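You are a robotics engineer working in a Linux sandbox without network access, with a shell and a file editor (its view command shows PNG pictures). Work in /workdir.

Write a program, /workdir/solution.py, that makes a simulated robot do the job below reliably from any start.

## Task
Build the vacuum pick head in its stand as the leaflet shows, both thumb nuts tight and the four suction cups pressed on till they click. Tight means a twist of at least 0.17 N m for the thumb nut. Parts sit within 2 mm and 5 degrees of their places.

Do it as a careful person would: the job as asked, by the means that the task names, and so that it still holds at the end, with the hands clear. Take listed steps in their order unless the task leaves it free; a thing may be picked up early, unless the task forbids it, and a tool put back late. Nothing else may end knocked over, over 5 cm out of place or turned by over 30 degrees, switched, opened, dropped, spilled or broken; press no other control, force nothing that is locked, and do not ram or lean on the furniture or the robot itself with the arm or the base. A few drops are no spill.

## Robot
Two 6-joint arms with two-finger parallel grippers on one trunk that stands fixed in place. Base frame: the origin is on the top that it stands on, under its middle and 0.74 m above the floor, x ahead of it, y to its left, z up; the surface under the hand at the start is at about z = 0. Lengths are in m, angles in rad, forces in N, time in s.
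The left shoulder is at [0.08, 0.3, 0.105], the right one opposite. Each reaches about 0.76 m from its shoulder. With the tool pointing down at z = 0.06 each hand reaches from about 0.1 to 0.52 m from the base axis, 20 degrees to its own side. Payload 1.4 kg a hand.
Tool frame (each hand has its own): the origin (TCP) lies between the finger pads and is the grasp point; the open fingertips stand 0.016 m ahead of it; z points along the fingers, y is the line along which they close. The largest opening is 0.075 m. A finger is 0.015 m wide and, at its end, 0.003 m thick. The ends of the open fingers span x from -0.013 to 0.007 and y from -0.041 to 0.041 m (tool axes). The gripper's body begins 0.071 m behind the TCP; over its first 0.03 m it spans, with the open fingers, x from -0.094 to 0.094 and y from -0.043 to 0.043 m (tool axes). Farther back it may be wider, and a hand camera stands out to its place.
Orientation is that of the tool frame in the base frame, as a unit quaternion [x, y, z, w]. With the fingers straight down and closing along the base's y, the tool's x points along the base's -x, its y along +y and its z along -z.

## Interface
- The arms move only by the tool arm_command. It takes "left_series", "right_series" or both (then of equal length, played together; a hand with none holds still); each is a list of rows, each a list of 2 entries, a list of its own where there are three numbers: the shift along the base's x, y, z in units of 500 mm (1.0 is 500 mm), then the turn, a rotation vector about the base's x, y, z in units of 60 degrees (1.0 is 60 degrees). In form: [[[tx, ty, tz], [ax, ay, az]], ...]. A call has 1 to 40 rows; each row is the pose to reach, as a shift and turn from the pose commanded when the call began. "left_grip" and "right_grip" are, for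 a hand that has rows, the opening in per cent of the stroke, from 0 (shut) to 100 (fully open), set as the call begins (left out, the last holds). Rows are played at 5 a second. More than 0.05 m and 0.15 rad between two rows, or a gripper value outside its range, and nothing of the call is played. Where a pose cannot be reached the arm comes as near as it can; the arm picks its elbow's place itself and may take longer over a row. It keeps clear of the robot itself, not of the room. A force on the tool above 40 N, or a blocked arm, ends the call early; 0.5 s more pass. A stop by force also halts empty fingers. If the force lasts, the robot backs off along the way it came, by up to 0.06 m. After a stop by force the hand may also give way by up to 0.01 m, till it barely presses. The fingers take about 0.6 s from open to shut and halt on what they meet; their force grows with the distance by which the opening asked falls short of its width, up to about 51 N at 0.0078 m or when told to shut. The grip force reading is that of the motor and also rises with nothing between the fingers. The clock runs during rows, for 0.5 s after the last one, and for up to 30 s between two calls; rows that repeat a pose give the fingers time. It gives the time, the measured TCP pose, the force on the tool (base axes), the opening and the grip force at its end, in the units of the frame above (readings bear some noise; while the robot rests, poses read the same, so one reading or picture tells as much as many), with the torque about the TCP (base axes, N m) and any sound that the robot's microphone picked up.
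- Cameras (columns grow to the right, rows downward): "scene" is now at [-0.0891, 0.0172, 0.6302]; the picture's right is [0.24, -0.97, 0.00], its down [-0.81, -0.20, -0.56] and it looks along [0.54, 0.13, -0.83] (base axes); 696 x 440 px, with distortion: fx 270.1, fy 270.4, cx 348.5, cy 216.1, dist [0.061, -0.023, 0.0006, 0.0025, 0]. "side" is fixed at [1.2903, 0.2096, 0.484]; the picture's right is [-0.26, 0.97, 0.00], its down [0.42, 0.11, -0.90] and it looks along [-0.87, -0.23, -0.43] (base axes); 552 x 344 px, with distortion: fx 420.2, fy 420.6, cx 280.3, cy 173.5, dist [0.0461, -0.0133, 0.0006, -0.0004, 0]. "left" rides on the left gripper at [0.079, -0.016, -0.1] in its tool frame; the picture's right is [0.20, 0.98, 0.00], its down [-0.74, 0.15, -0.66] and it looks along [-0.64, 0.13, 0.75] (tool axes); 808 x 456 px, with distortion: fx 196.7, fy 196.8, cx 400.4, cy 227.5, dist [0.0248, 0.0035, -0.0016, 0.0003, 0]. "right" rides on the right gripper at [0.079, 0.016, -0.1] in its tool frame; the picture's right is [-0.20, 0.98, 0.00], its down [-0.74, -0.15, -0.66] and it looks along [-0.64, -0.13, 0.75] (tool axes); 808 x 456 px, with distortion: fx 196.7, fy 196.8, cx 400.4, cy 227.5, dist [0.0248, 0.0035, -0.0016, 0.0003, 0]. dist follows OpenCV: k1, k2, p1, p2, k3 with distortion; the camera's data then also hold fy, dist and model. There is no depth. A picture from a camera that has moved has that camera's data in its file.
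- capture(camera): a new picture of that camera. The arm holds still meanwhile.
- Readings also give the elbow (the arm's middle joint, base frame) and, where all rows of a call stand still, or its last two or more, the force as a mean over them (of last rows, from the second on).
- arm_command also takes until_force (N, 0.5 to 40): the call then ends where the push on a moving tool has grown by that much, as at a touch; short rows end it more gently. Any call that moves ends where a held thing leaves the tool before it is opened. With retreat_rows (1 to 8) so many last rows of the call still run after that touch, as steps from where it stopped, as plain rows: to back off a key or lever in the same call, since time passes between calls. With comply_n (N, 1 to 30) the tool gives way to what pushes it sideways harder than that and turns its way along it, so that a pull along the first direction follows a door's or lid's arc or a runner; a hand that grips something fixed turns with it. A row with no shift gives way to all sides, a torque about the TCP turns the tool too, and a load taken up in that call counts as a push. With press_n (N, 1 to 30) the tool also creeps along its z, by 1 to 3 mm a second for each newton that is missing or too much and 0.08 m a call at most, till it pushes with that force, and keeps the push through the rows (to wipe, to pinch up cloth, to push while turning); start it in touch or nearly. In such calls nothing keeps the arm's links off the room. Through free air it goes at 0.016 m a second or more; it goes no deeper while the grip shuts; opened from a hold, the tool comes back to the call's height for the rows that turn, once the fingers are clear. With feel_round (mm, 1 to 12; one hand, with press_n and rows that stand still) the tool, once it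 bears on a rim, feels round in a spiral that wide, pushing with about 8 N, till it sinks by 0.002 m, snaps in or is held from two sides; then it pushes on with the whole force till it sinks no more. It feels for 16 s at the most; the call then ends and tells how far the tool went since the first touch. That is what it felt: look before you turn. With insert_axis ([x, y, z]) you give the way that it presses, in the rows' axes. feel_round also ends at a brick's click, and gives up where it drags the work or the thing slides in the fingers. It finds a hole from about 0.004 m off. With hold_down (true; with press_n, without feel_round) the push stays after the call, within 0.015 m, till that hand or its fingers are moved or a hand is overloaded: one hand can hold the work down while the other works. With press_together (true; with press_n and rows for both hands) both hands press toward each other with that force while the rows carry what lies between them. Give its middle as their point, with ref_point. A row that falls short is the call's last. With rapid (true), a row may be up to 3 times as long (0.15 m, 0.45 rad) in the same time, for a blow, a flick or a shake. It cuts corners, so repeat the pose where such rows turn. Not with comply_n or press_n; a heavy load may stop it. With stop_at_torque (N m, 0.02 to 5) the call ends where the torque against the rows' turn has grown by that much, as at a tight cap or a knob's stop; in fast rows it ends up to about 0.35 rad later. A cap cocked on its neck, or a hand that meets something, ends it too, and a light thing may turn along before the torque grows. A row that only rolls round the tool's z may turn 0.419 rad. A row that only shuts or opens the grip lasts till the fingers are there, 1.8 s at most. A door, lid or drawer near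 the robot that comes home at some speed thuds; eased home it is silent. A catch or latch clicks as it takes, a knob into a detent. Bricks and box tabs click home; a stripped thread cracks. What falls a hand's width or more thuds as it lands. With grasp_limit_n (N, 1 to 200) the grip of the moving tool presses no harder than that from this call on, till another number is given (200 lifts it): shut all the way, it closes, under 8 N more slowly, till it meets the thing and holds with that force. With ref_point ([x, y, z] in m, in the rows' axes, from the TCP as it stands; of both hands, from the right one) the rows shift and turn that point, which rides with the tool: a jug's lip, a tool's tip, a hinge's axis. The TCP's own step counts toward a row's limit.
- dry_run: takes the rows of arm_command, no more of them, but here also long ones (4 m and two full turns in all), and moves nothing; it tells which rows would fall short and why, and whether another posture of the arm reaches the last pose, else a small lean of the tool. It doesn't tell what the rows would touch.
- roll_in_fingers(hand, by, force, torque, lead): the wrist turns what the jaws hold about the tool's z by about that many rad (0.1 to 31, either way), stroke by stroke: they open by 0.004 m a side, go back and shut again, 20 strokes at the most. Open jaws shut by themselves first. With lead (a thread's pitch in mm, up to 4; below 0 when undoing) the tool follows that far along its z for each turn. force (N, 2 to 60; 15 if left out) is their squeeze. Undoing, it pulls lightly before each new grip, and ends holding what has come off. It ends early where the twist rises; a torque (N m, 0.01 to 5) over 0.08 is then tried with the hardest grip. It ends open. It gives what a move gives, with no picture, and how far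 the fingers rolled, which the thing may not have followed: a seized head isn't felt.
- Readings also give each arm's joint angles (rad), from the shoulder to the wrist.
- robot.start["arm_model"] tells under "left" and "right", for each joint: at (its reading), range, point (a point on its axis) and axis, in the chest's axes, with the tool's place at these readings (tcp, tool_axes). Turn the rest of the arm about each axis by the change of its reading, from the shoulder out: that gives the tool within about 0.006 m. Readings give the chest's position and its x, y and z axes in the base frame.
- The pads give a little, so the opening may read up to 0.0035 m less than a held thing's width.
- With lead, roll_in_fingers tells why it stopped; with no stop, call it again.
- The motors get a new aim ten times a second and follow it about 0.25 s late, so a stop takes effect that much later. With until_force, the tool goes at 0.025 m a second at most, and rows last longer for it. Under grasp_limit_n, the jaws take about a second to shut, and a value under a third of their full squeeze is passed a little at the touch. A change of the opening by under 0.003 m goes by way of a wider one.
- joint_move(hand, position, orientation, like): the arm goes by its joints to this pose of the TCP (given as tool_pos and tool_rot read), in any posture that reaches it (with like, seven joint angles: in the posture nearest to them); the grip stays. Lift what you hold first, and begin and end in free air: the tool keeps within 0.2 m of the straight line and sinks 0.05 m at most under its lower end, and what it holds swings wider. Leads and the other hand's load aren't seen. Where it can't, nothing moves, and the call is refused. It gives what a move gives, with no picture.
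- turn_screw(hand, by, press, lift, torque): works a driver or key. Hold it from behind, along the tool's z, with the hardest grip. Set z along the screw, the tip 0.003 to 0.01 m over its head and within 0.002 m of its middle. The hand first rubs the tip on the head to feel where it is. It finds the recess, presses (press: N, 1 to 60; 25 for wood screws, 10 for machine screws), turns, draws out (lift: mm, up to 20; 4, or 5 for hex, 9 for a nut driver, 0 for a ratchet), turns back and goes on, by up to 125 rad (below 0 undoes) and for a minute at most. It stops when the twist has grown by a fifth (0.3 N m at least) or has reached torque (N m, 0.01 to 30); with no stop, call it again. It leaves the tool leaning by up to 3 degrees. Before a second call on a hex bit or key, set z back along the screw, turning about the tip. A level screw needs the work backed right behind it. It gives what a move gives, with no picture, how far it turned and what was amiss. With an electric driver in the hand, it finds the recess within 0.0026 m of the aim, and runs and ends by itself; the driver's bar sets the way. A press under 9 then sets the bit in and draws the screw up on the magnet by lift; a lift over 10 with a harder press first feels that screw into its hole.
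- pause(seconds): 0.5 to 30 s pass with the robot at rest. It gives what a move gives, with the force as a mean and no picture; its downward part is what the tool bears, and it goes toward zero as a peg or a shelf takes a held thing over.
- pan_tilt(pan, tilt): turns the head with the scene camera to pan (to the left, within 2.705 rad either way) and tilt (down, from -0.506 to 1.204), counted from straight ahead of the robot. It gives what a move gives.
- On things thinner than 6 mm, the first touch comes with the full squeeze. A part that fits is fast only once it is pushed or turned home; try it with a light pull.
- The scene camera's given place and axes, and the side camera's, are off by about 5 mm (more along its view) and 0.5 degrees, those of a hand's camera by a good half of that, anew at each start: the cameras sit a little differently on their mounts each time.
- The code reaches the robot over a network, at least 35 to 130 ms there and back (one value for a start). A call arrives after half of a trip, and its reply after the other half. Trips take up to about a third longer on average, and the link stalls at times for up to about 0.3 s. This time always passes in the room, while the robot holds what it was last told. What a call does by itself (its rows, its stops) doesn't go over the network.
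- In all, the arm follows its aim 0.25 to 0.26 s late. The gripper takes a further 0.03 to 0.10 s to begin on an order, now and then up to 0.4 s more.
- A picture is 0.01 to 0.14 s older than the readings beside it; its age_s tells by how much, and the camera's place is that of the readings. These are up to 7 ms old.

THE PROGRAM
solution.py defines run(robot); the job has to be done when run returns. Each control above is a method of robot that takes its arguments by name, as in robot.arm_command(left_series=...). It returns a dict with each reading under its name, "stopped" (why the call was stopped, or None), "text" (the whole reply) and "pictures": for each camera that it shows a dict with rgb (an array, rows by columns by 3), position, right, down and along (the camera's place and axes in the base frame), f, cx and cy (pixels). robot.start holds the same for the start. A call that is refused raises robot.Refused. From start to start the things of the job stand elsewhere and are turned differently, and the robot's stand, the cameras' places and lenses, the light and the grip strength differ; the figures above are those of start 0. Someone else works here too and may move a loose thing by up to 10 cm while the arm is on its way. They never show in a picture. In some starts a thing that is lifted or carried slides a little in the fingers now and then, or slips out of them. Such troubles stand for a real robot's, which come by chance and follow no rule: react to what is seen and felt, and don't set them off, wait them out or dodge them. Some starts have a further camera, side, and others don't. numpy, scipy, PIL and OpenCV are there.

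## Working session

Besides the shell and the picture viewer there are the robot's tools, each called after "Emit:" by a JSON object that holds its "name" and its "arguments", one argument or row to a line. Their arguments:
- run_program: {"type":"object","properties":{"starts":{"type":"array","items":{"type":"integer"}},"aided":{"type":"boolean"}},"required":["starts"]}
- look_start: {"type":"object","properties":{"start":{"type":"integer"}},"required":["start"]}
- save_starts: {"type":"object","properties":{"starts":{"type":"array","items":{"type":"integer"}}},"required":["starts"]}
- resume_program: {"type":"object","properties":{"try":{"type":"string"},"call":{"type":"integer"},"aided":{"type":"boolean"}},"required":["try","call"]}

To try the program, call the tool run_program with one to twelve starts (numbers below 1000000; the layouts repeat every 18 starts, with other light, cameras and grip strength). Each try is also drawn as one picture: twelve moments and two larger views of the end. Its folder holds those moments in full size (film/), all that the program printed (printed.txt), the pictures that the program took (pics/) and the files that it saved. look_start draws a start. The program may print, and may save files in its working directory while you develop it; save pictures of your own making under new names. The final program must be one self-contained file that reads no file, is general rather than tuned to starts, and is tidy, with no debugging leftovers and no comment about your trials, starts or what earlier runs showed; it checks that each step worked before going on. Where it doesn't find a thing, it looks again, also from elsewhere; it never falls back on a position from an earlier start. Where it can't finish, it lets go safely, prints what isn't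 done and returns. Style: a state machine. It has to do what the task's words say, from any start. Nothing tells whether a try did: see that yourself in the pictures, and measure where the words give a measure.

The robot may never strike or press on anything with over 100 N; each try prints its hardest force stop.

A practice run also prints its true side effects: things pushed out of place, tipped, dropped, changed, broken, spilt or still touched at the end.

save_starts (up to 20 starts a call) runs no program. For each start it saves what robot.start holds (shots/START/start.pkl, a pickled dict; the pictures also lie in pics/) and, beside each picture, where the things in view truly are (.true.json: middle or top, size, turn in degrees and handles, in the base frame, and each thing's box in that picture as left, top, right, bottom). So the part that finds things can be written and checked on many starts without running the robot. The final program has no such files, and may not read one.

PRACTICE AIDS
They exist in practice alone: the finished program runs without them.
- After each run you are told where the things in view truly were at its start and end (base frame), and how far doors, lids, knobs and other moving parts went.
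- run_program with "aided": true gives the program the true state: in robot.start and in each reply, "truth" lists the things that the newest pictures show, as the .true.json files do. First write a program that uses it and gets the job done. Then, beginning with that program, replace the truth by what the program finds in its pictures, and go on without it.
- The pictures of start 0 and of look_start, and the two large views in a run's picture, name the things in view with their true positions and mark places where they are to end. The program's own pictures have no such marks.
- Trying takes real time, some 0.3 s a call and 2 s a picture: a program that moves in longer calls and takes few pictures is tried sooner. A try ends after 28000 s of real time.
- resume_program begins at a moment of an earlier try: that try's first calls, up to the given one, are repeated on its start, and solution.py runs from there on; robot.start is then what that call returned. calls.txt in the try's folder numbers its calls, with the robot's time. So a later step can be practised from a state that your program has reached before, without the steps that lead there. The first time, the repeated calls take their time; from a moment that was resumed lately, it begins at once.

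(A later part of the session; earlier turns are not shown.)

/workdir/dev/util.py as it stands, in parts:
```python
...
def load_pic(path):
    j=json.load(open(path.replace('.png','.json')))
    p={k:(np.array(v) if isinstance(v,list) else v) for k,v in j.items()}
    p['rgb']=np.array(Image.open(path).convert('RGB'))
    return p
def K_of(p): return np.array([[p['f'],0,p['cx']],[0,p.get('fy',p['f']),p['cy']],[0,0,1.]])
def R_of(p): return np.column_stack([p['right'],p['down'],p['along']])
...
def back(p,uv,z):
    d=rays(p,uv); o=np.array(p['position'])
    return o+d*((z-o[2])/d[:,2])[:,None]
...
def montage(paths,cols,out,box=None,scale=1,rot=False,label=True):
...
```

```bash
cd /workdir; ls -R runs/003_start9; cat runs/003_start9/calls.txt; cat runs/003_start9/printed.txt | head
```

```text
runs/003_start9:
calls.txt
film
film.png
pics
printed.txt
solution.py

runs/003_start9/film:
00_0s.png
01_0s.png
02_0s.png
03_0s.png
04_0s.png
05_0s.png
06_4s.png
07_4s.png
08_4s.png
09_4s.png
10_4s.png
11_4s.png

runs/003_start9/pics:
000_left.json
000_left.png
000_right.json
000_right.png
000_scene.json
000_scene.png
000_side.json
000_side.png
003_right.json
003_right.png
1 1.4 s arm_command
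2 3.6 s arm_command
3 3.8 s capture
right cmd [ 0.33 -0.2   0.2 ] err mm [ 29.8 -36.5 -36.9] rot err [0.69 0.34 0.69] F [6.8, 1.1, 2.5] stop None t 1.4 pics [] 0.88
time: 1.4
left_tool_pos: [0.3976, 0.2934, 0.1146]
left_tool_rot: [-0.002, 1.0, -0.006, -0.006]
left_contact_force: [-0.2, 0.0, 0.8]
left_moment: [-0.01, 0.02, -0.01]
left_width: 0.075
left_finger_force: 0.1
left_joint angles: [0.01, 0.44, 0.0, 1.33, 1.384, 1.557, 0.014]
left_elbow: [0.1901, 0.2999, 0.3453]
```

```bash
cd /workdir/dev && cat > ortho.py <<'EOF'
from util import *
def ortho(p,z,x0=-0.1,x1=0.95,y0=-0.5,y1=0.75,res=0.002):
    xs=np.arange(x1,x0,-res);ys=np.arange(y1,y0,-res)
    X,Y=np.meshgrid(xs,ys,indexing='ij')
    P=np.stack([X,Y,np.full_like(X,z)],-1).reshape(-1,3)
    c=(P-p['position'])@R_of(p)
    uv,_=cv2.projectPoints(c,np.zeros(3),np.zeros(3),K_of(p),np.array(p['dist'],float))
    uv=uv.reshape(X.shape+(2,)).astype(np.float32)
    bad=((c[:,2]<0.01)|(np.hypot(c[:,0],c[:,1])>2.4*c[:,2])).reshape(X.shape)
    uv[bad]=-10
    return cv2.remap(p['rgb'],uv[...,0],uv[...,1],cv2.INTER_CUBIC)
if __name__=='__main__':
    ims=[]
    for s in range(18):
        p=load_pic(f'../shots/{s}/pics/000_scene.png')
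        im=ortho(p,0.006).copy()
        for yb,col in((0.3,(255,0,0)),(-0.3,(255,255,0))):
            for r in (0.445,0.49):
                cv2.circle(im,(int((0.75-yb)/0.002),int((0.95-0.06)/0.002)),int(r/0.002),col,1)
        cv2.putText(im,str(s),(5,25),0,1,(255,0,0),2)
        ims.append(im)
    montage(ims[:9],3,'../pics/m0.png');montage(ims[9:],3,'../pics/m1.png')
EOF
python3 ortho.py
```

```text
(no output)
```

View /workdir/pics/m0.png

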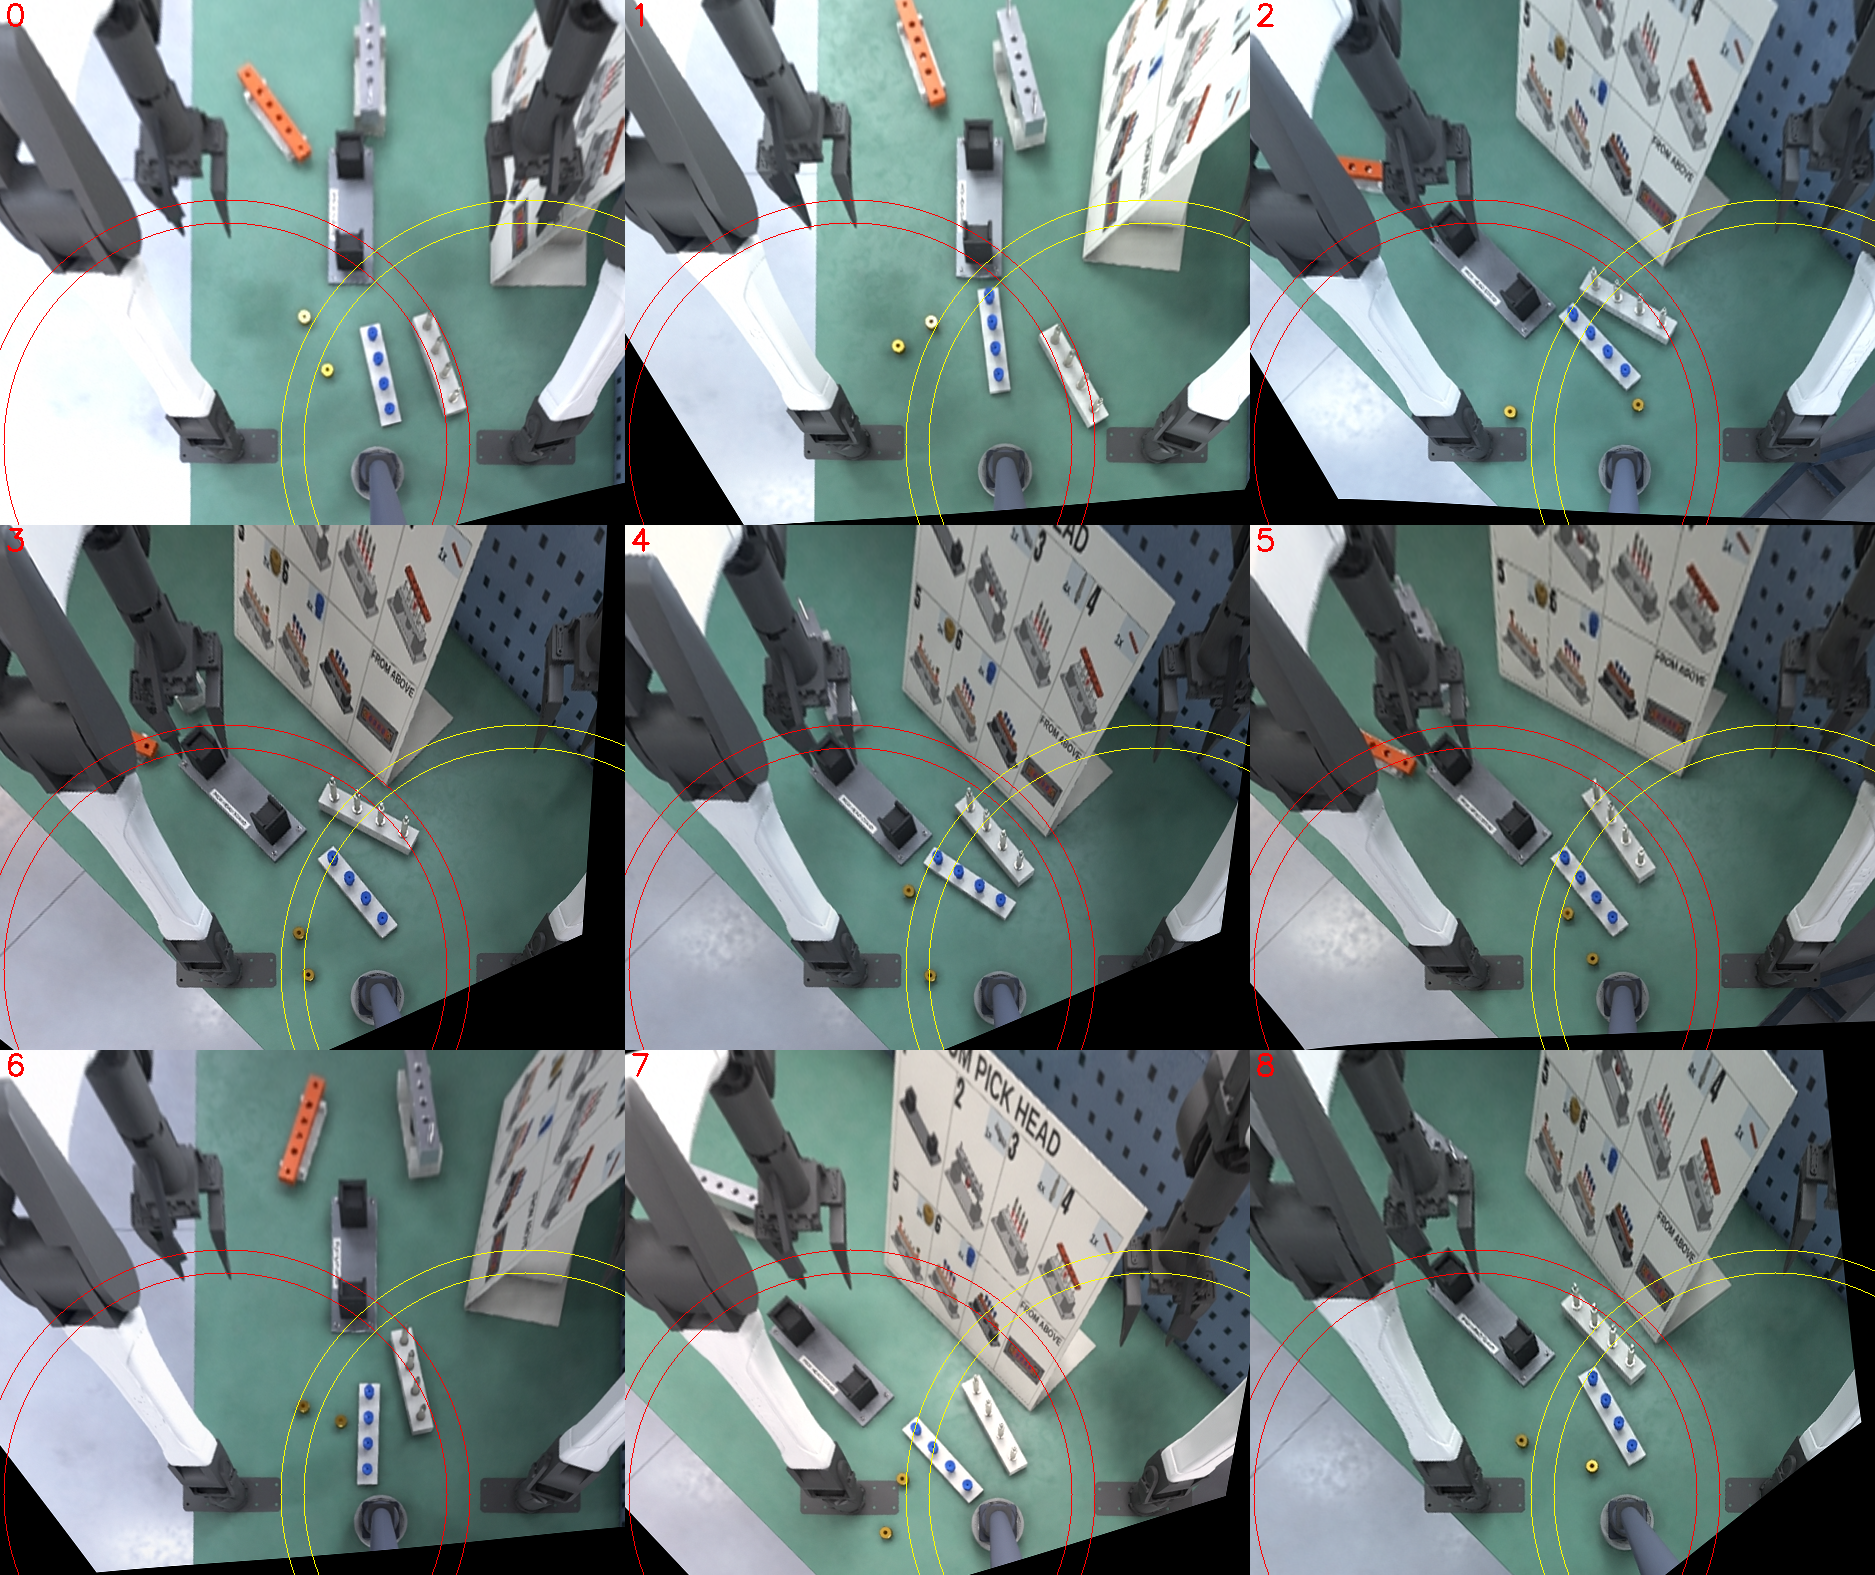

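View /workdir/pics/m1.png

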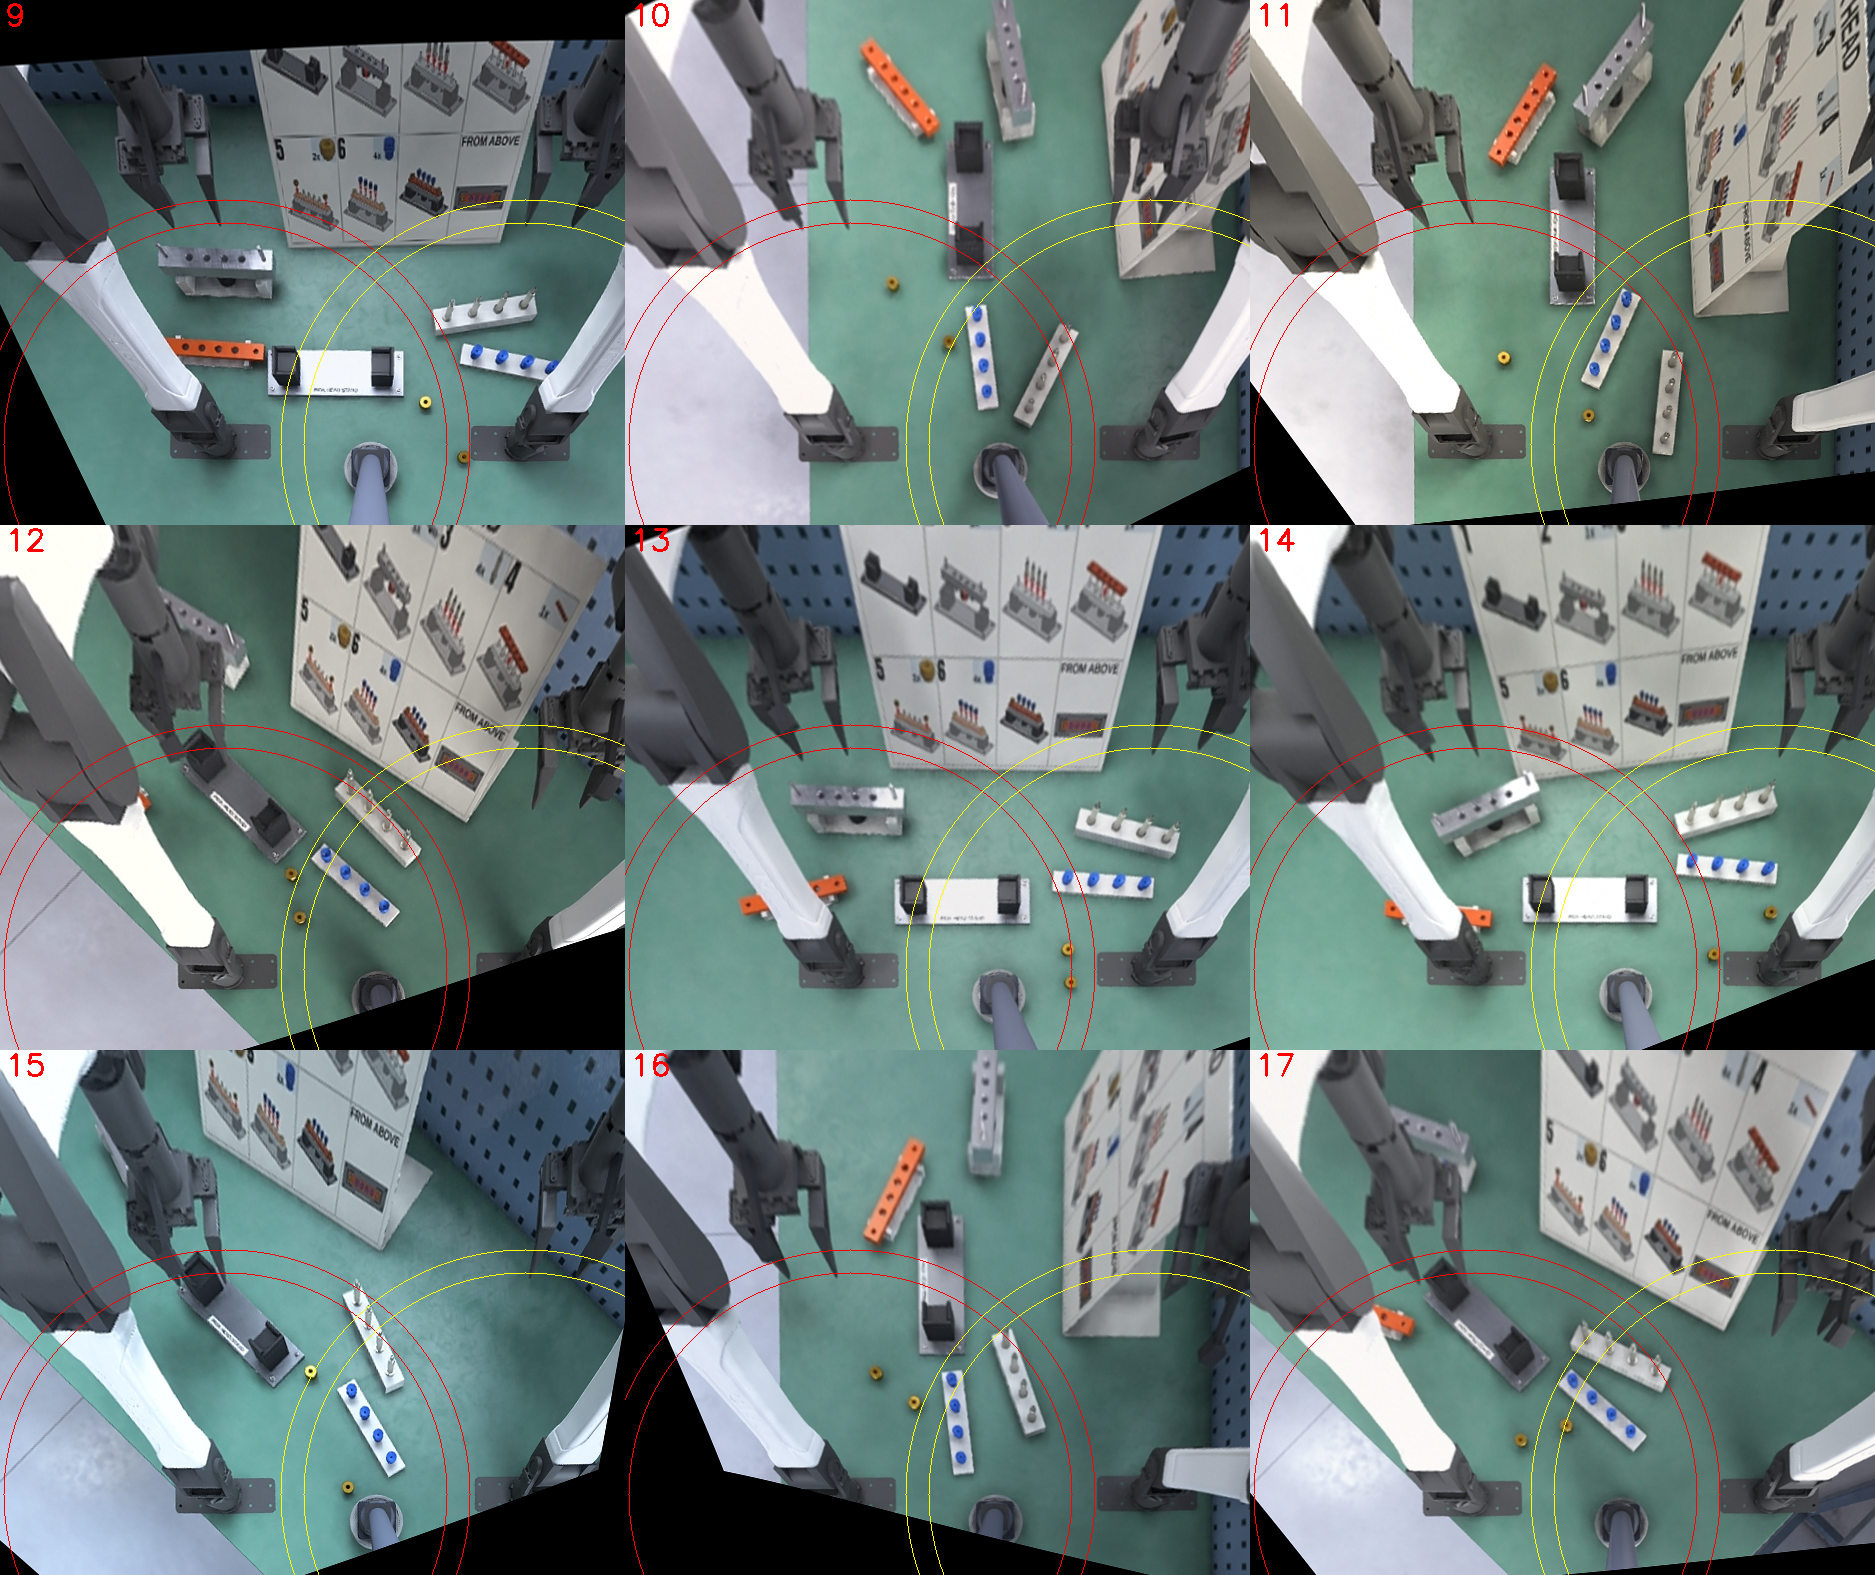

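```bash
cd /workdir && cat > dev/base1.py <<'EOF'
import numpy as np, time, pickle
from scipy.spatial.transform import Rotation as Rot
np.set_printoptions(precision=4,suppress=True,linewidth=200)
def Rx(a): c,s=np.cos(a),np.sin(a); return np.array([[1,0,0],[0,c,-s],[0,s,c]])
def Ry(a): c,s=np.cos(a),np.sin(a); return np.array([[c,0,s],[0,1,0],[-s,0,c]])
def Rz(a): c,s=np.cos(a),np.sin(a); return np.array([[c,-s,0],[s,c,0],[0,0,1]])
def rotvec(R): return Rot.from_matrix(R).as_rotvec()
def rotmat(w): return Rot.from_rotvec(w).as_matrix()
DOWN=np.diag([-1.,1,-1])
def tool_rot(yaw=0,pitch=0,roll=0):
    return Rz(np.radians(yaw))@Ry(-np.radians(pitch))@DOWN@Rz(np.radians(roll))
R0=np.array([[0,0,1.],[0,1,0],[-1,0,0]])
L1,L2,A2=0.264,np.hypot(0.245,0.06),np.arctan2(0.06,0.245)
LO=np.array([-2.583,-1.536,0.035,-1.536,0.035,-2.059]);HI=np.array([3.019,2.059,3.054,1.536,3.107,2.059])
SG={'left':-1,'right':1}
def fk(h,q):
    s=SG[h];B=np.array([0.06,-0.3*s,0.105]);R=Rz(s*q[0])
    p=B+R@[0.02,0,0];R=R@Ry(q[1]);p=p+R@[0,0,L1];R=R@Ry(q[2]-np.pi/2);p=p+R@[0.245,0,0.06]
    R=R@Ry(q[3]);p=p+R@[0.074,0,0];R=R@Rz(-s*(q[4]-np.pi/2))@Rx(s*q[5])@R0
    return p+R@[0.044,0,0.1663],R
def ik(h,p,R):
    s=SG[h];W=p-R@[0.044,0,0.1663]-[0.06,-0.3*s,0.105]
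    yaw=np.arctan2(W[1],W[0]);M=Rz(-yaw)@R@R0.T
    b=np.arcsin(np.clip(M[1,0],-1,1));phi=np.arctan2(-M[2,0],M[0,0]);c=np.arctan2(-M[1,2],M[1,1])
    r=np.hypot(W[0],W[1])-0.02-0.074*np.cos(phi);z=W[2]+0.074*np.sin(phi);d=np.hypot(r,z)
    if d>L1+L2-1e-4: return None
    e=np.arccos(np.clip((d*d-L1*L1-L2*L2)/(2*L1*L2),-1,1))
    q2=np.arctan2(r,z)-np.arctan2(L2*np.sin(e),L1+L2*np.cos(e));q3=e+A2
    return np.array([s*yaw,q2,q3,phi-q2-q3+np.pi/2,np.pi/2-s*b,s*c])
def ok(q,m=0.02): return q is not None and (q>LO+m).all() and (q<HI-m).all()
LOG=[]
class Arm:
    def __init__(s,robot,hand):
        s.r=robot;s.h=hand;s.last=robot.start
        s.cp,s.cR=s.meas()
    def q(s): return np.delete(s.last[s.h+'_joint angles'],2)
    def meas(s): return np.array(s.last[s.h+'_tool_pos']),Rot.from_quat(s.last[s.h+'_tool_rot']).as_matrix()
    def play(s,poses,grip=None,verbose=False,quiet=False,**kw):
        for i in range(0,len(poses),40):
            ch=poses[i:i+40]
            rows=[[((p-s.cp)/0.5).tolist(),(rotvec(R@s.cR.T)/(np.pi/3)).tolist()] for p,R in ch]
            a={s.h+'_series':rows}
            if grip is not None:a[s.h+'_grip']=grip
            t=time.time()
            s.last=s.r.arm_command(**a,**kw)
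            s.cp,s.cR=ch[-1]
            mp,mR=s.meas()
            LOG.append(dict(h=s.h,cp=s.cp,cR=s.cR,rep={k:v for k,v in s.last.items() if k!='pictures'}))
            extra=[l for l in s.last['text'].split('\n') if not l.startswith(('left_','right_','time','chest','head')) and 'joints allow' not in l]
            if not quiet: print(s.h,'cmd',s.cp,'err mm',((mp-s.cp)*1000).round(1),'rot',np.degrees(rotvec(mR@s.cR.T)).round(2),'F',s.last[s.h+'_contact_force'],'w',s.last[s.h+'_width'],'t',s.last['time'],s.last['stopped'],extra)
            if verbose: print(s.last['text'])
            if s.last['stopped'] or any('out of reach' in l for l in extra):
                s.cp,s.cR=mp,mR
                break
        return s.last
    def line(s,p=None,R=None,step=0.03,astep=0.12,hold=0,**kw):
        p=s.cp if p is None else np.array(p,float);R=s.cR if R is None else R
        d=p-s.cp;w=rotvec(R@s.cR.T)
        n=max(1,int(np.ceil(max(np.linalg.norm(d)/step,np.linalg.norm(w)/astep))))
        poses=[(s.cp+d*k/n,rotmat(w*k/n)@s.cR) for k in list(range(1,n+1))+[n]*hold]
        return s.play(poses,**kw)
    def joint(s,p,R,step=0.04,astep=0.13,hold=0,**kw):
        q0=ik(s.h,s.cp,s.cR);q1=ik(s.h,np.array(p,float),R)
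        if not ok(q1): print('unreachable',p,q1);return None
        for n in range(1,200):
            poses=[fk(s.h,q0+(q1-q0)*k/n) for k in range(n+1)]
            if all(np.linalg.norm(a[0]-b[0])<step and np.linalg.norm(rotvec(a[1]@b[1].T))<astep for a,b in zip(poses,poses[1:])):break
        return s.play(poses[1:]+poses[-1:]*hold,**kw)
    def cap(s,cam=None):
        r=s.r.capture(camera=cam or s.h)
        LOG.append(dict(cap=cam or s.h,rep={k:v for k,v in r.items() if k!='pictures'}))
        return r['pictures'][cam or s.h]
def save(): pickle.dump(LOG,open('log.pkl','wb'))
EOF
cd dev; python3 -c "
from base1 import *
for s in [0,9,11]:
  st=pickle.load(open(f'../shots/{s}/start.pkl','rb'))
  for h in ['left','right']:
    q=np.delete(st['arm_model'][h]['at'],2)
    p,R=fk(h,q);print(p-st[h+'_tool_pos'],np.degrees(rotvec(R@Rot.from_quat(st[h+'_tool_rot']).as_matrix().T)),ik(h,p,R)-q)
q=np.array([.3,.5,1,.7,1.,.6])
for h in SG: print(ik(h,*fk(h,q)))
for pitch in (0,10,20,30,40,50,60,70):
  print(pitch,end=': ')
  for z in (0.02,0.05,0.1,0.15,0.2,0.25):
    rs=[r for r in np.arange(0.02,0.9,0.005) if ok(ik('left',np.array([0.06+r,0.3,z]),tool_rot(0,pitch)))]
    print(z,(round(min(rs),3),round(max(rs),3)) if rs else None,end=' ')
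  print()
" | sed 's/np.float64//g'
```

```text
[-0.0001  0.0001  0.0001] [-0.0494  0.009  -0.0194] [-0. -0.  0. -0.  0. -0.]
[-0.     -0.0001 -0.0001] [ 0.0342  0.0425 -0.0118] [-0. -0.  0. -0.  0.  0.]
[-0.0002  0.0001  0.    ] [-0.0438  0.0312  0.0052] [-0. -0.  0. -0.  0. -0.]
[ 0.0001 -0.     -0.0001] [ 0.0664 -0.0497  0.0914] [-0. -0.  0. -0.  0. -0.]
[ 0.0001 -0.     -0.    ] [-0.0316  0.0483 -0.0416] [-0. -0.  0. -0.  0. -0.]
[0. 0. 0.] [ 0.0133 -0.0884  0.0029] [-0. -0.  0. -0.  0. -0.]
[0.3 0.5 1.  0.7 1.  0.6]
[0.3 0.5 1.  0.7 1.  0.6]
0: 0.02 ((0.02), (0.46)) 0.05 ((0.02), (0.445)) 0.1 ((0.04), (0.405)) 0.15 ((0.115), (0.335)) 0.2 None 0.25 None 
10: 0.02 ((0.02), (0.505)) 0.05 ((0.02), (0.495)) 0.1 ((0.04), (0.47)) 0.15 ((0.085), (0.425)) 0.2 ((0.175), (0.335)) 0.25 None 
20: 0.02 ((0.02), (0.55)) 0.05 ((0.025), (0.54)) 0.1 ((0.04), (0.515)) 0.15 ((0.07), (0.485)) 0.2 ((0.115), (0.44)) 0.25 ((0.22), (0.335)) 
30: 0.02 ((0.055), (0.595)) 0.05 ((0.05), (0.585)) 0.1 ((0.05), (0.565)) 0.15 ((0.055), (0.535)) 0.2 ((0.085), (0.5)) 0.25 ((0.135), (0.45)) 
40: 0.02 ((0.105), (0.64)) 0.05 ((0.09), (0.63)) 0.1 ((0.075), (0.61)) 0.15 ((0.075), (0.585)) 0.2 ((0.075), (0.555)) 0.25 ((0.095), (0.51)) 
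50: 0.02 ((0.15), (0.68)) 0.05 ((0.135), (0.67)) 0.1 ((0.1), (0.655)) 0.15 ((0.1), (0.635)) 0.2 ((0.1), (0.605)) 0.25 ((0.1), (0.57)) 
60: 0.02 ((0.26), (0.715)) 0.05 ((0.18), (0.71)) 0.1 ((0.155), (0.695)) 0.15 ((0.125), (0.68)) 0.2 ((0.125), (0.655)) 0.25 ((0.125), (0.62)) 
70: 0.02 ((0.315), (0.745)) 0.05 ((0.29), (0.74)) 0.1 ((0.2), (0.73)) 0.15 ((0.17), (0.715)) 0.2 ((0.145), (0.695)) 0.25 ((0.145), (0.67)) 
```

```bash
cd /workdir && cat dev/base1.py > solution.py; cat >> solution.py <<'EOF'
def run(robot):
    a=Arm(robot,'right');b=Arm(robot,'left')
    b.joint([0.3,0.45,0.2],tool_rot(30,20))
    a.joint([0.33,-0.2,0.2],tool_rot(15,30))
    for z,x in [(0.20,0.48),(0.09,0.43)]:
        for y in [-0.19,-0.09,0.01,0.11][::(1 if z>0.1 else -1)]:
            a.joint([x,y,z],tool_rot(15,45))
            a.cap()
    a.joint([0.35,-0.2,0.15],tool_rot(15,20))
    # stems, cups, nut
    a.joint([0.34,-0.2,0.1],tool_rot(0,35));a.cap()
    a.joint([0.315,-0.245,0.085],tool_rot(0,0));a.cap()
    a.joint([0.25,-0.25,0.1],tool_rot(0,0))
    a.joint([0.25,-0.25,0.06],tool_rot(0,20));a.cap()
    a.joint([0.16,-0.09,0.1],tool_rot(60,10))
    a.joint([0.145,-0.085,0.05],tool_rot(60,20));a.cap()
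    a.joint([0.2,0.0,0.12],tool_rot(90,20));a.cap()
    a.joint([0.2,0.07,0.09],tool_rot(90,20));a.cap()
    a.joint([0.2,-0.1,0.14],tool_rot(70,30))
    b.joint([0.37,0.28,0.12],tool_rot(0,10));b.cap()
    b.joint([0.37,0.28,0.11],tool_rot(0,45));b.cap()
    b.joint([0.27,0.3,0.13],tool_rot(0,0));b.cap()
    b.joint([0.25,0.3,0.06],tool_rot(0,0));b.cap()
    b.joint([0.25,0.3,0.13],tool_rot(0,0))
    b.joint([0.2,0.1,0.13],tool_rot(-60,10));b.cap()
    b.joint([0.22,0.08,0.09],tool_rot(0,0));b.cap();a.cap()
    b.cap('scene');b.cap('side')
    save()
EOF
```

```text
(no output)
```

Emit:
{"name": "run_program", "arguments": {
  "starts": [9]
}}

```text
start 9: the program ran to its end; ended at 43 s after 49 calls; force stops 0; side effects: none; picture: runs/004_start9/film.png
truly, at the start (base frame, m): vacuum bar middle [0.377, 0.284, 0.045], turned -91.0 degrees; keeper plate middle [0.233, 0.31, 0.018], turned -93.0 degrees; cup stem middle [0.298, -0.146, 0.036], turned -81.0 degrees; cup stem middle [0.306, -0.196, 0.036], turned -81.0 degrees; cup stem middle [0.315, -0.245, 0.036], turned -81.0 degrees; cup stem middle [0.323, -0.294, 0.036], turned -81.0 degrees; suction cup middle [0.23, -0.203, 0.021], turned -101.0 degrees; suction cup middle [0.221, -0.252, 0.021], turned -101.0 degrees; suction cup middle [0.211, -0.301, 0.021], turned -101.0 degrees; suction cup middle [0.202, -0.35, 0.021], turned -101.0 degrees; thumb nut middle [0.136, -0.106, 0.008], turned 31.0 degrees; thumb nut middle [0.03, -0.183, 0.008], turned 2.0 degrees; bar rest middle [0.377, 0.284, 0.017], turned -91.0 degrees; stem block middle [0.31, -0.22, 0.01], turned -81.0 degrees; plate rest middle [0.233, 0.31, 0.007], turned -93.0 degrees; peg board middle [0.216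, -0.277, 0.008], turned -101.0 degrees
truly, at the end (base frame, m): vacuum bar middle [0.377, 0.284, 0.045], turned -91.0 degrees; keeper plate middle [0.233, 0.31, 0.018], turned -93.0 degrees; cup stem middle [0.298, -0.146, 0.036], turned -81.0 degrees; cup stem middle [0.306, -0.196, 0.036], turned -81.0 degrees; cup stem middle [0.315, -0.245, 0.036], turned -81.0 degrees; cup stem middle [0.323, -0.294, 0.036], turned -81.0 degrees; suction cup middle [0.23, -0.203, 0.021], turned -101.0 degrees; suction cup middle [0.221, -0.252, 0.021], turned -101.0 degrees; suction cup middle [0.211, -0.301, 0.021], turned -101.0 degrees; suction cup middle [0.202, -0.35, 0.021], turned -101.0 degrees; thumb nut middle [0.136, -0.106, 0.008], turned 31.0 degrees; thumb nut middle [0.03, -0.183, 0.008], turned 2.0 degrees; stem block middle [0.31, -0.22, 0.01], turned -81.0 degrees; peg board middle [0.216, -0.277, 0.008], turned -101.0 degrees; plate rest middle [0.233, 0.31, 0.007], turned -93.0 degrees; bar rest middle [0.377, 0.284, 0.017], turned -91.0 degrees
0.11, 0.2] None
right cmd [0.43 0.11 0.09] err mm [-4.4 -0.8  8.3] rot [-0.37  0.9   1.83] F [0.4, 0.7, 2.1] w 0.075 t 9.6 None []
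right cmd [0.43 0.01 0.09] err mm [-0.9 -3.8 -7.5] rot [-1.59  1.02 -1.3 ] F [3.8, 5.6, 0.9] w 0.075 t 11.0 None []
right cmd [ 0.43 -0.09  0.09] err mm [-0.3 -2.6 -6.5] rot [-1.15  1.12 -1.49] F [4.0, 4.6, 0.1] w 0.075 t 12.3 None []
right cmd [ 0.43 -0.19  0.09] err mm [ 0.8 -2.9 -4.7] rot [-0.72  1.18 -1.93] F [4.2, 1.4, 0.5] w 0.075 t 13.7 None []
right cmd [ 0.35 -0.2   0.15] err mm [10.7  0.3 -0.5] rot [ 0.24 -2.77  0.26] F [-1.6, -2.2, -2.4] w 0.075 t 15.3 None []
right cmd [ 0.34 -0.2   0.1 ] err mm [-8.4 -2.5 -4.3] rot [-0.76  3.42  2.04] F [4.3, 1.3, 2.1] w 0.075 t 16.6 None []
right cmd [ 0.315 -0.245  0.085] err mm [ 2.6 -0.8 -1.7] rot [-0.8  -1.83 -0.57] F [-4.8, 0.2, -2.9] w 0.075 t 18.4 None []
right cmd [ 0.25 -0.25  0.1 ] err mm [ 4.7 -2.4  0.3] rot [-0.34 -0.8   0.57] F [2.8, -0.8, 1.4] w 0.075 t 19.6 None []
right cmd [ 0.25 -0.25  0.06] err mm [-8.1 -0.3  0.8] rot [0.33 2.51 0.76] F [2.7, -1.1, 1.5] w 0.075 t 20.8 None []
right cmd [ 0.16 -0.09  0.1 ] err mm [ 1.7 -1.1 -0.9] rot [ 0.41 -0.72 -0.83] F [-1.8, -3.4, -2.5] w 0.075 t 23.4 None []
right cmd [ 0.145 -0.085  0.05 ] err mm [ -4.4 -10.3  -1.1] rot [-2.75  1.7   1.04] F [2.4, 3.4, 1.7] w 0.075 t 24.4 None []
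right cmd [ 0.2  -0.    0.12] err mm [2.1 1.  1.6] rot [ 1.19 -0.97 -1.98] F [-3.8, -4.6, -2.4] w 0.075 t 26.2 None []
right cmd [0.2  0.07 0.09] err mm [-2.4 -8.8 -3.1] rot [-0.8   0.64  1.02] F [-2.5, -4.9, -3.0] w 0.075 t 27.4 None []
right cmd [ 0.2  -0.1   0.14] err mm [4.5 2.8 2.3] rot [ 0.26 -1.49  0.49] F [1.2, 1.9, 3.4] w 0.075 t 29.4 None []
left cmd [0.37 0.28 0.12] err mm [-1.1 -1.5  5.7] rot [-0.73 -0.21 -0.87] F [1.4, 0.6, 2.0] w 0.075 t 31.2 None []
left cmd [0.37 0.28 0.11] err mm [-8.   1.2 -3.8] rot [-0.1   2.55 -0.66] F [1.5, 0.9, 2.2] w 0.075 t 33.0 None []
left cmd [0.27 0.3  0.13] err mm [ 4.4 -0.6 -2.6] rot [ 0.69 -1.6   0.11] F [-4.2, -0.8, -3.1] w 0.075 t 35.2 None []
left cmd [0.25 0.3  0.06] err mm [-8.8  0.7  1.5] rot [ 0.57  2.98 -0.11] F [4.7, -1.8, 0.6] w 0.075 t 36.3 None []
left cmd [0.25 0.3  0.13] err mm [ 7.   0.8 -4.6] rot [ 0.57 -1.26 -0.11] F [0.1, -1.3, -2.7] w 0.075 t 37.5 None []
left cmd [0.2  0.1  0.13] err mm [-3.5  7.  -2.1] rot [1.2  0.47 0.87] F [-3.3, 4.0, -3.3] w 0.075 t 40.1 None []
left cmd [0.22 0.08 0.09] err mm [-6.6  4.5 -1.1] rot [ 0.57  0.69 -2.18] F [-4.4, 3.3, -2.6] w 0.075 t 42.7 None []
```

```bash
cd /workdir/dev; ls ../runs/004_start9/pics/*.png; head -20 ../runs/004_start9/printed.txt; python3 -c "
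from util import *
import glob
f=sorted(glob.glob('../runs/004_start9/pics/*.png'))[4:]
montage(f[:8],2,'../pics/m0.png',rot=True)
"
```

```text
../runs/004_start9/pics/000_left.png
../runs/004_start9/pics/000_right.png
../runs/004_start9/pics/000_scene.png
../runs/004_start9/pics/000_side.png
../runs/004_start9/pics/005_right.png
../runs/004_start9/pics/007_right.png
../runs/004_start9/pics/009_right.png
../runs/004_start9/pics/010_right.png
../runs/004_start9/pics/012_right.png
../runs/004_start9/pics/015_right.png
../runs/004_start9/pics/017_right.png
../runs/004_start9/pics/019_right.png
../runs/004_start9/pics/023_right.png
../runs/004_start9/pics/025_right.png
../runs/004_start9/pics/028_right.png
../runs/004_start9/pics/032_right.png
../runs/004_start9/pics/034_right.png
../runs/004_start9/pics/036_right.png
../runs/004_start9/pics/040_left.png
../runs/004_start9/pics/042_left.png
../runs/004_start9/pics/045_left.png
../runs/004_start9/pics/047_left.png
../runs/004_start9/pics/050_left.png
../runs/004_start9/pics/053_left.png
../runs/004_start9/pics/054_right.png
../runs/004_start9/pics/055_scene.png
../runs/004_start9/pics/056_side.png
left cmd [0.3  0.45 0.2 ] err mm [-0.8  0.6  1. ] rot [-0.08  0.88  0.54] F [4.8, 0.0, 3.6] w 0.075 t 2.0 None []
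right cmd [ 0.33 -0.2   0.2 ] err mm [-3.8 -0.1  1.6] rot [0.07 1.23 1.02] F [2.4, -0.3, 3.6] w 0.075 t 3.6 None []
right cmd [ 0.48 -0.19  0.2 ] err mm [-10.3  -3.2  -8.4] rot [-0.75  2.27 -1.01] F [-5.5, -1.3, -4.3] w 0.075 t 5.0 None []
right cmd [ 0.48 -0.09  0.2 ] err mm [-2.4  3.1  2.5] rot [ 0.57 -0.53  2.15] F [-6.7, -3.8, -4.6] w 0.075 t 6.5 None []
right cmd [0.48 0.01 0.2 ] err mm [-1.6  3.8  4.6] rot [ 0.95 -0.8   1.9 ] F [-7.1, -7.0, -5.5] w 0.075 t 7.9 None []
unreachable [0.48, 0.11, 0.2] None
right cmd [0.43 0.11 0.09] err mm [-4.4 -0.8  8.3] rot [-0.37  0.9   1.83] F [0.4, 0.7, 2.1] w 0.075 t 9.6 None []
right cmd [0.43 0.01 0.09] err mm [-0.9 -3.8 -7.5] rot [-1.59  1.02 -1.3 ] F [3.8, 5.6, 0.9] w 0.075 t 11.0 None []
right cmd [ 0.43 -0.09  0.09] err mm [-0.3 -2.6 -6.5] rot [-1.15  1.12 -1.49] F [4.0, 4.6, 0.1] w 0.075 t 12.3 None []
right cmd [ 0.43 -0.19  0.09] err mm [ 0.8 -2.9 -4.7] rot [-0.72  1.18 -1.93] F [4.2, 1.4, 0.5] w 0.075 t 13.7 None []
right cmd [ 0.35 -0.2   0.15] err mm [10.7  0.3 -0.5] rot [ 0.24 -2.77  0.26] F [-1.6, -2.2, -2.4] w 0.075 t 15.3 None []
right cmd [ 0.34 -0.2   0.1 ] err mm [-8.4 -2.5 -4.3] rot [-0.76  3.42  2.04] F [4.3, 1.3, 2.1] w 0.075 t 16.6 None []
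right cmd [ 0.315 -0.245  0.085] err mm [ 2.6 -0.8 -1.7] rot [-0.8  -1.83 -0.57] F [-4.8, 0.2, -2.9] w 0.075 t 18.4 None []
right cmd [ 0.25 -0.25  0.1 ] err mm [ 4.7 -2.4  0.3] rot [-0.34 -0.8   0.57] F [2.8, -0.8, 1.4] w 0.075 t 19.6 None []
right cmd [ 0.25 -0.25  0.06] err mm [-8.1 -0.3  0.8] rot [0.33 2.51 0.76] F [2.7, -1.1, 1.5] w 0.075 t 20.8 None []
right cmd [ 0.16 -0.09  0.1 ] err mm [ 1.7 -1.1 -0.9] rot [ 0.41 -0.72 -0.83] F [-1.8, -3.4, -2.5] w 0.075 t 23.4 None []
right cmd [ 0.145 -0.085  0.05 ] err mm [ -4.4 -10.3  -1.1] rot [-2.75  1.7   1.04] F [2.4, 3.4, 1.7] w 0.075 t 24.4 None []
right cmd [ 0.2  -0.    0.12] err mm [2.1 1.  1.6] rot [ 1.19 -0.97 -1.98] F [-3.8, -4.6, -2.4] w 0.075 t 26.2 None []
right cmd [0.2  0.07 0.09] err mm [-2.4 -8.8 -3.1] rot [-0.8   0.64  1.02] F [-2.5, -4.9, -3.0] w 0.075 t 27.4 None []
right cmd [ 0.2  -0.1   0.14] err mm [4.5 2.8 2.3] rot [ 0.26 -1.49  0.49] F [1.2, 1.9, 3.4] w 0.075 t 29.4 None []
```

View /workdir/pics/m0.png

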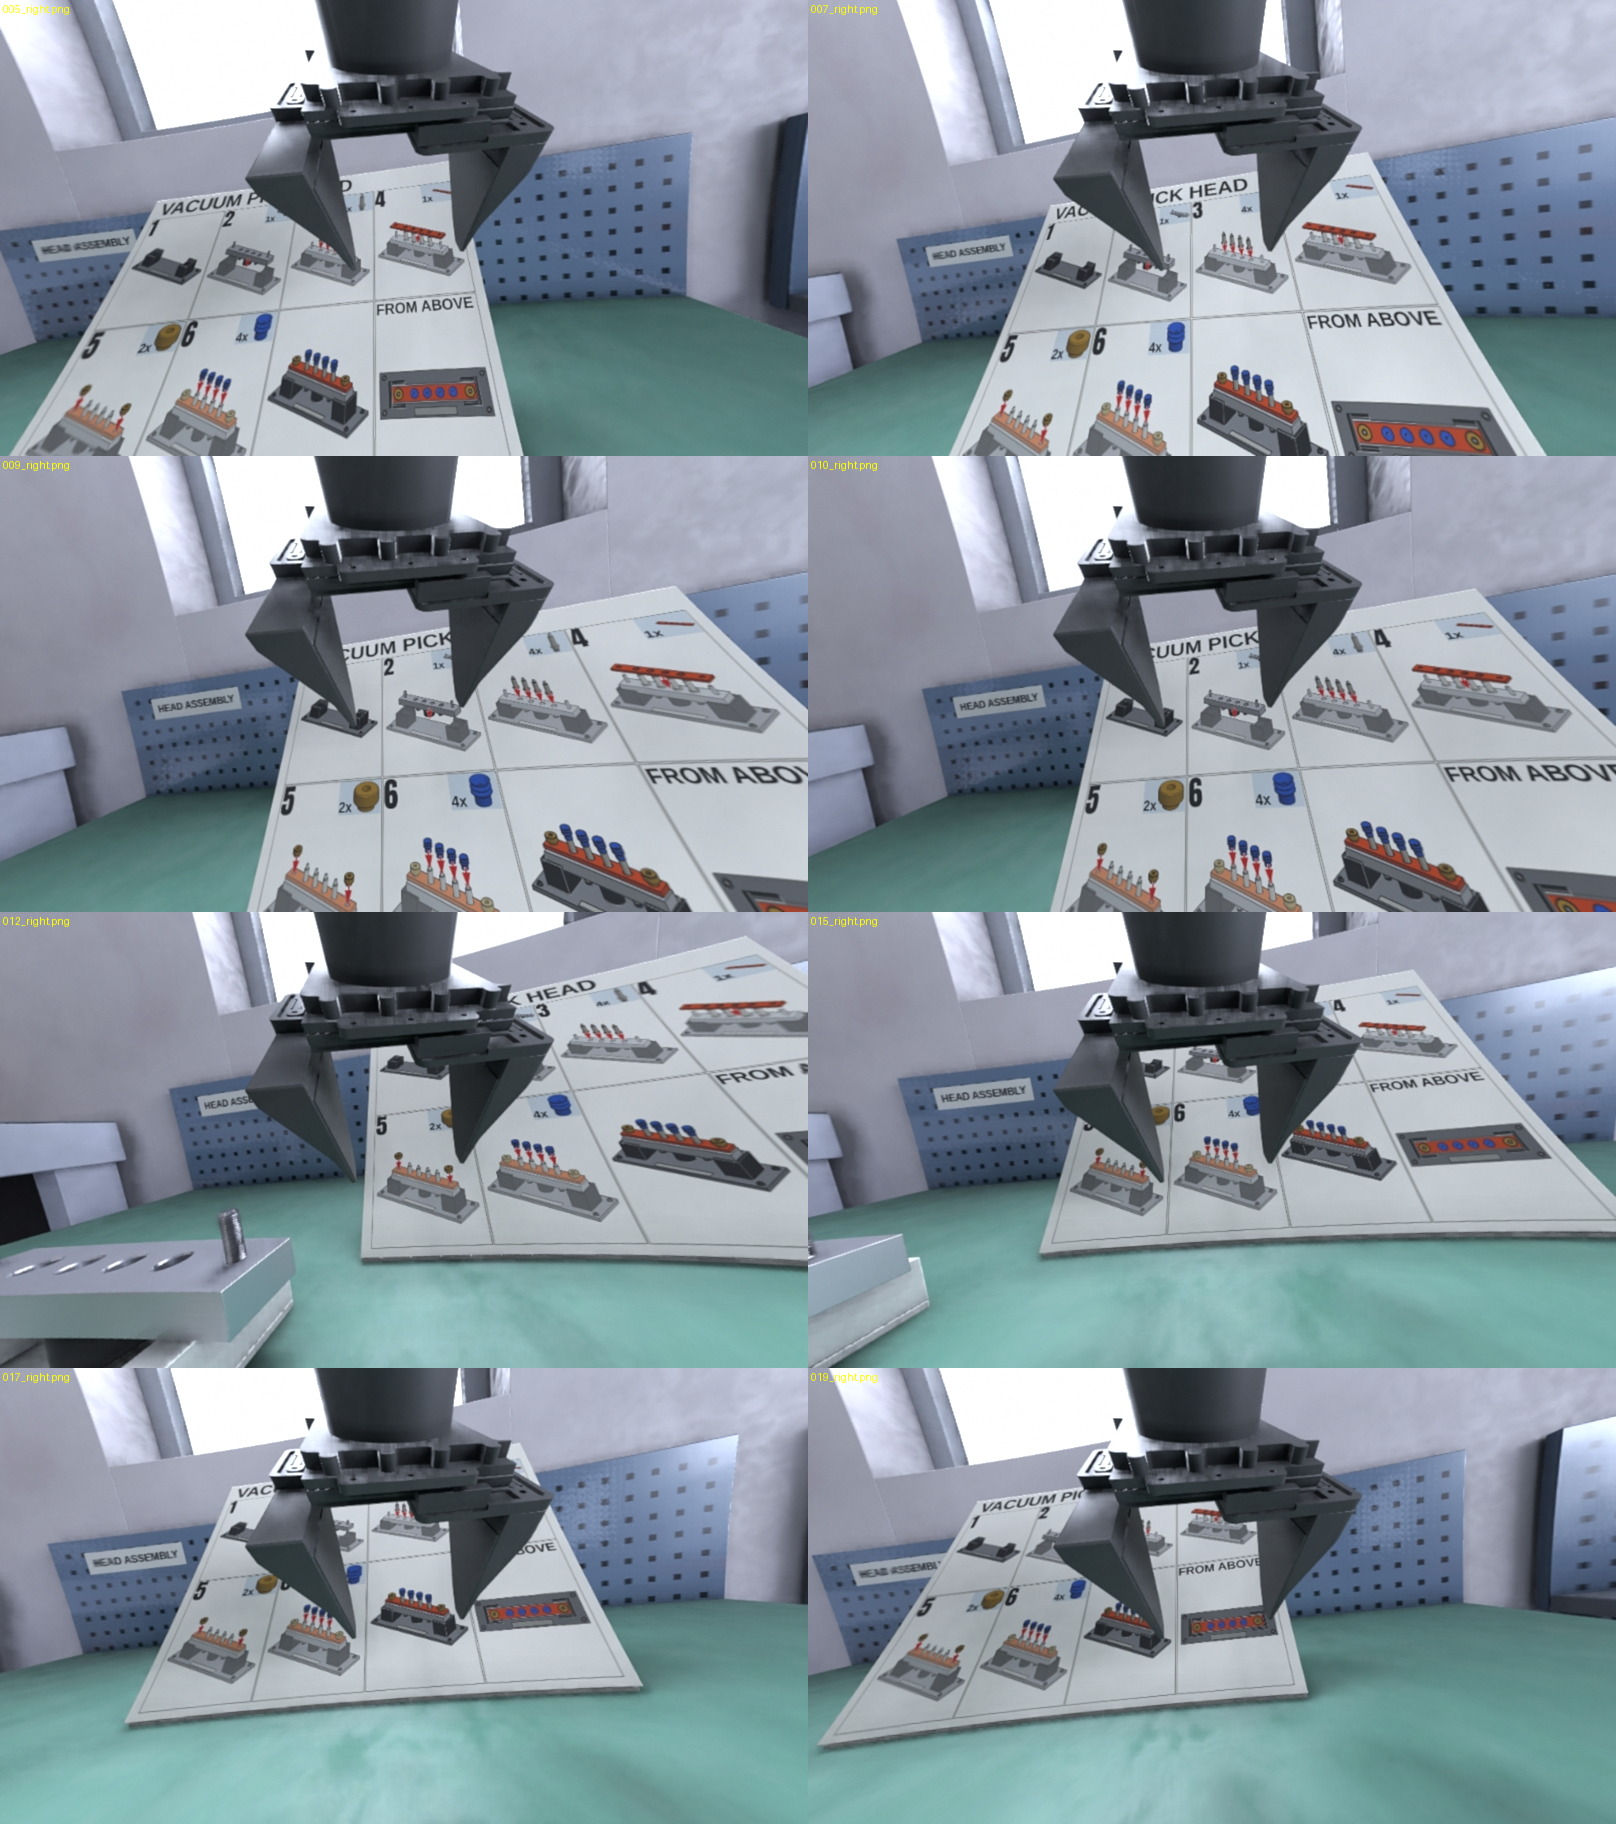

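```bash
cd /workdir/dev; python3 -c "
from util import *
import glob
f=sorted(glob.glob('../runs/004_start9/pics/*.png'))[4:]
montage(f[8:14],2,'../pics/m0.png',rot=True,scale=1.2)
montage(f[14:],2,'../pics/m1.png',rot=True,scale=1.0)
"
```

```text
(no output)
```

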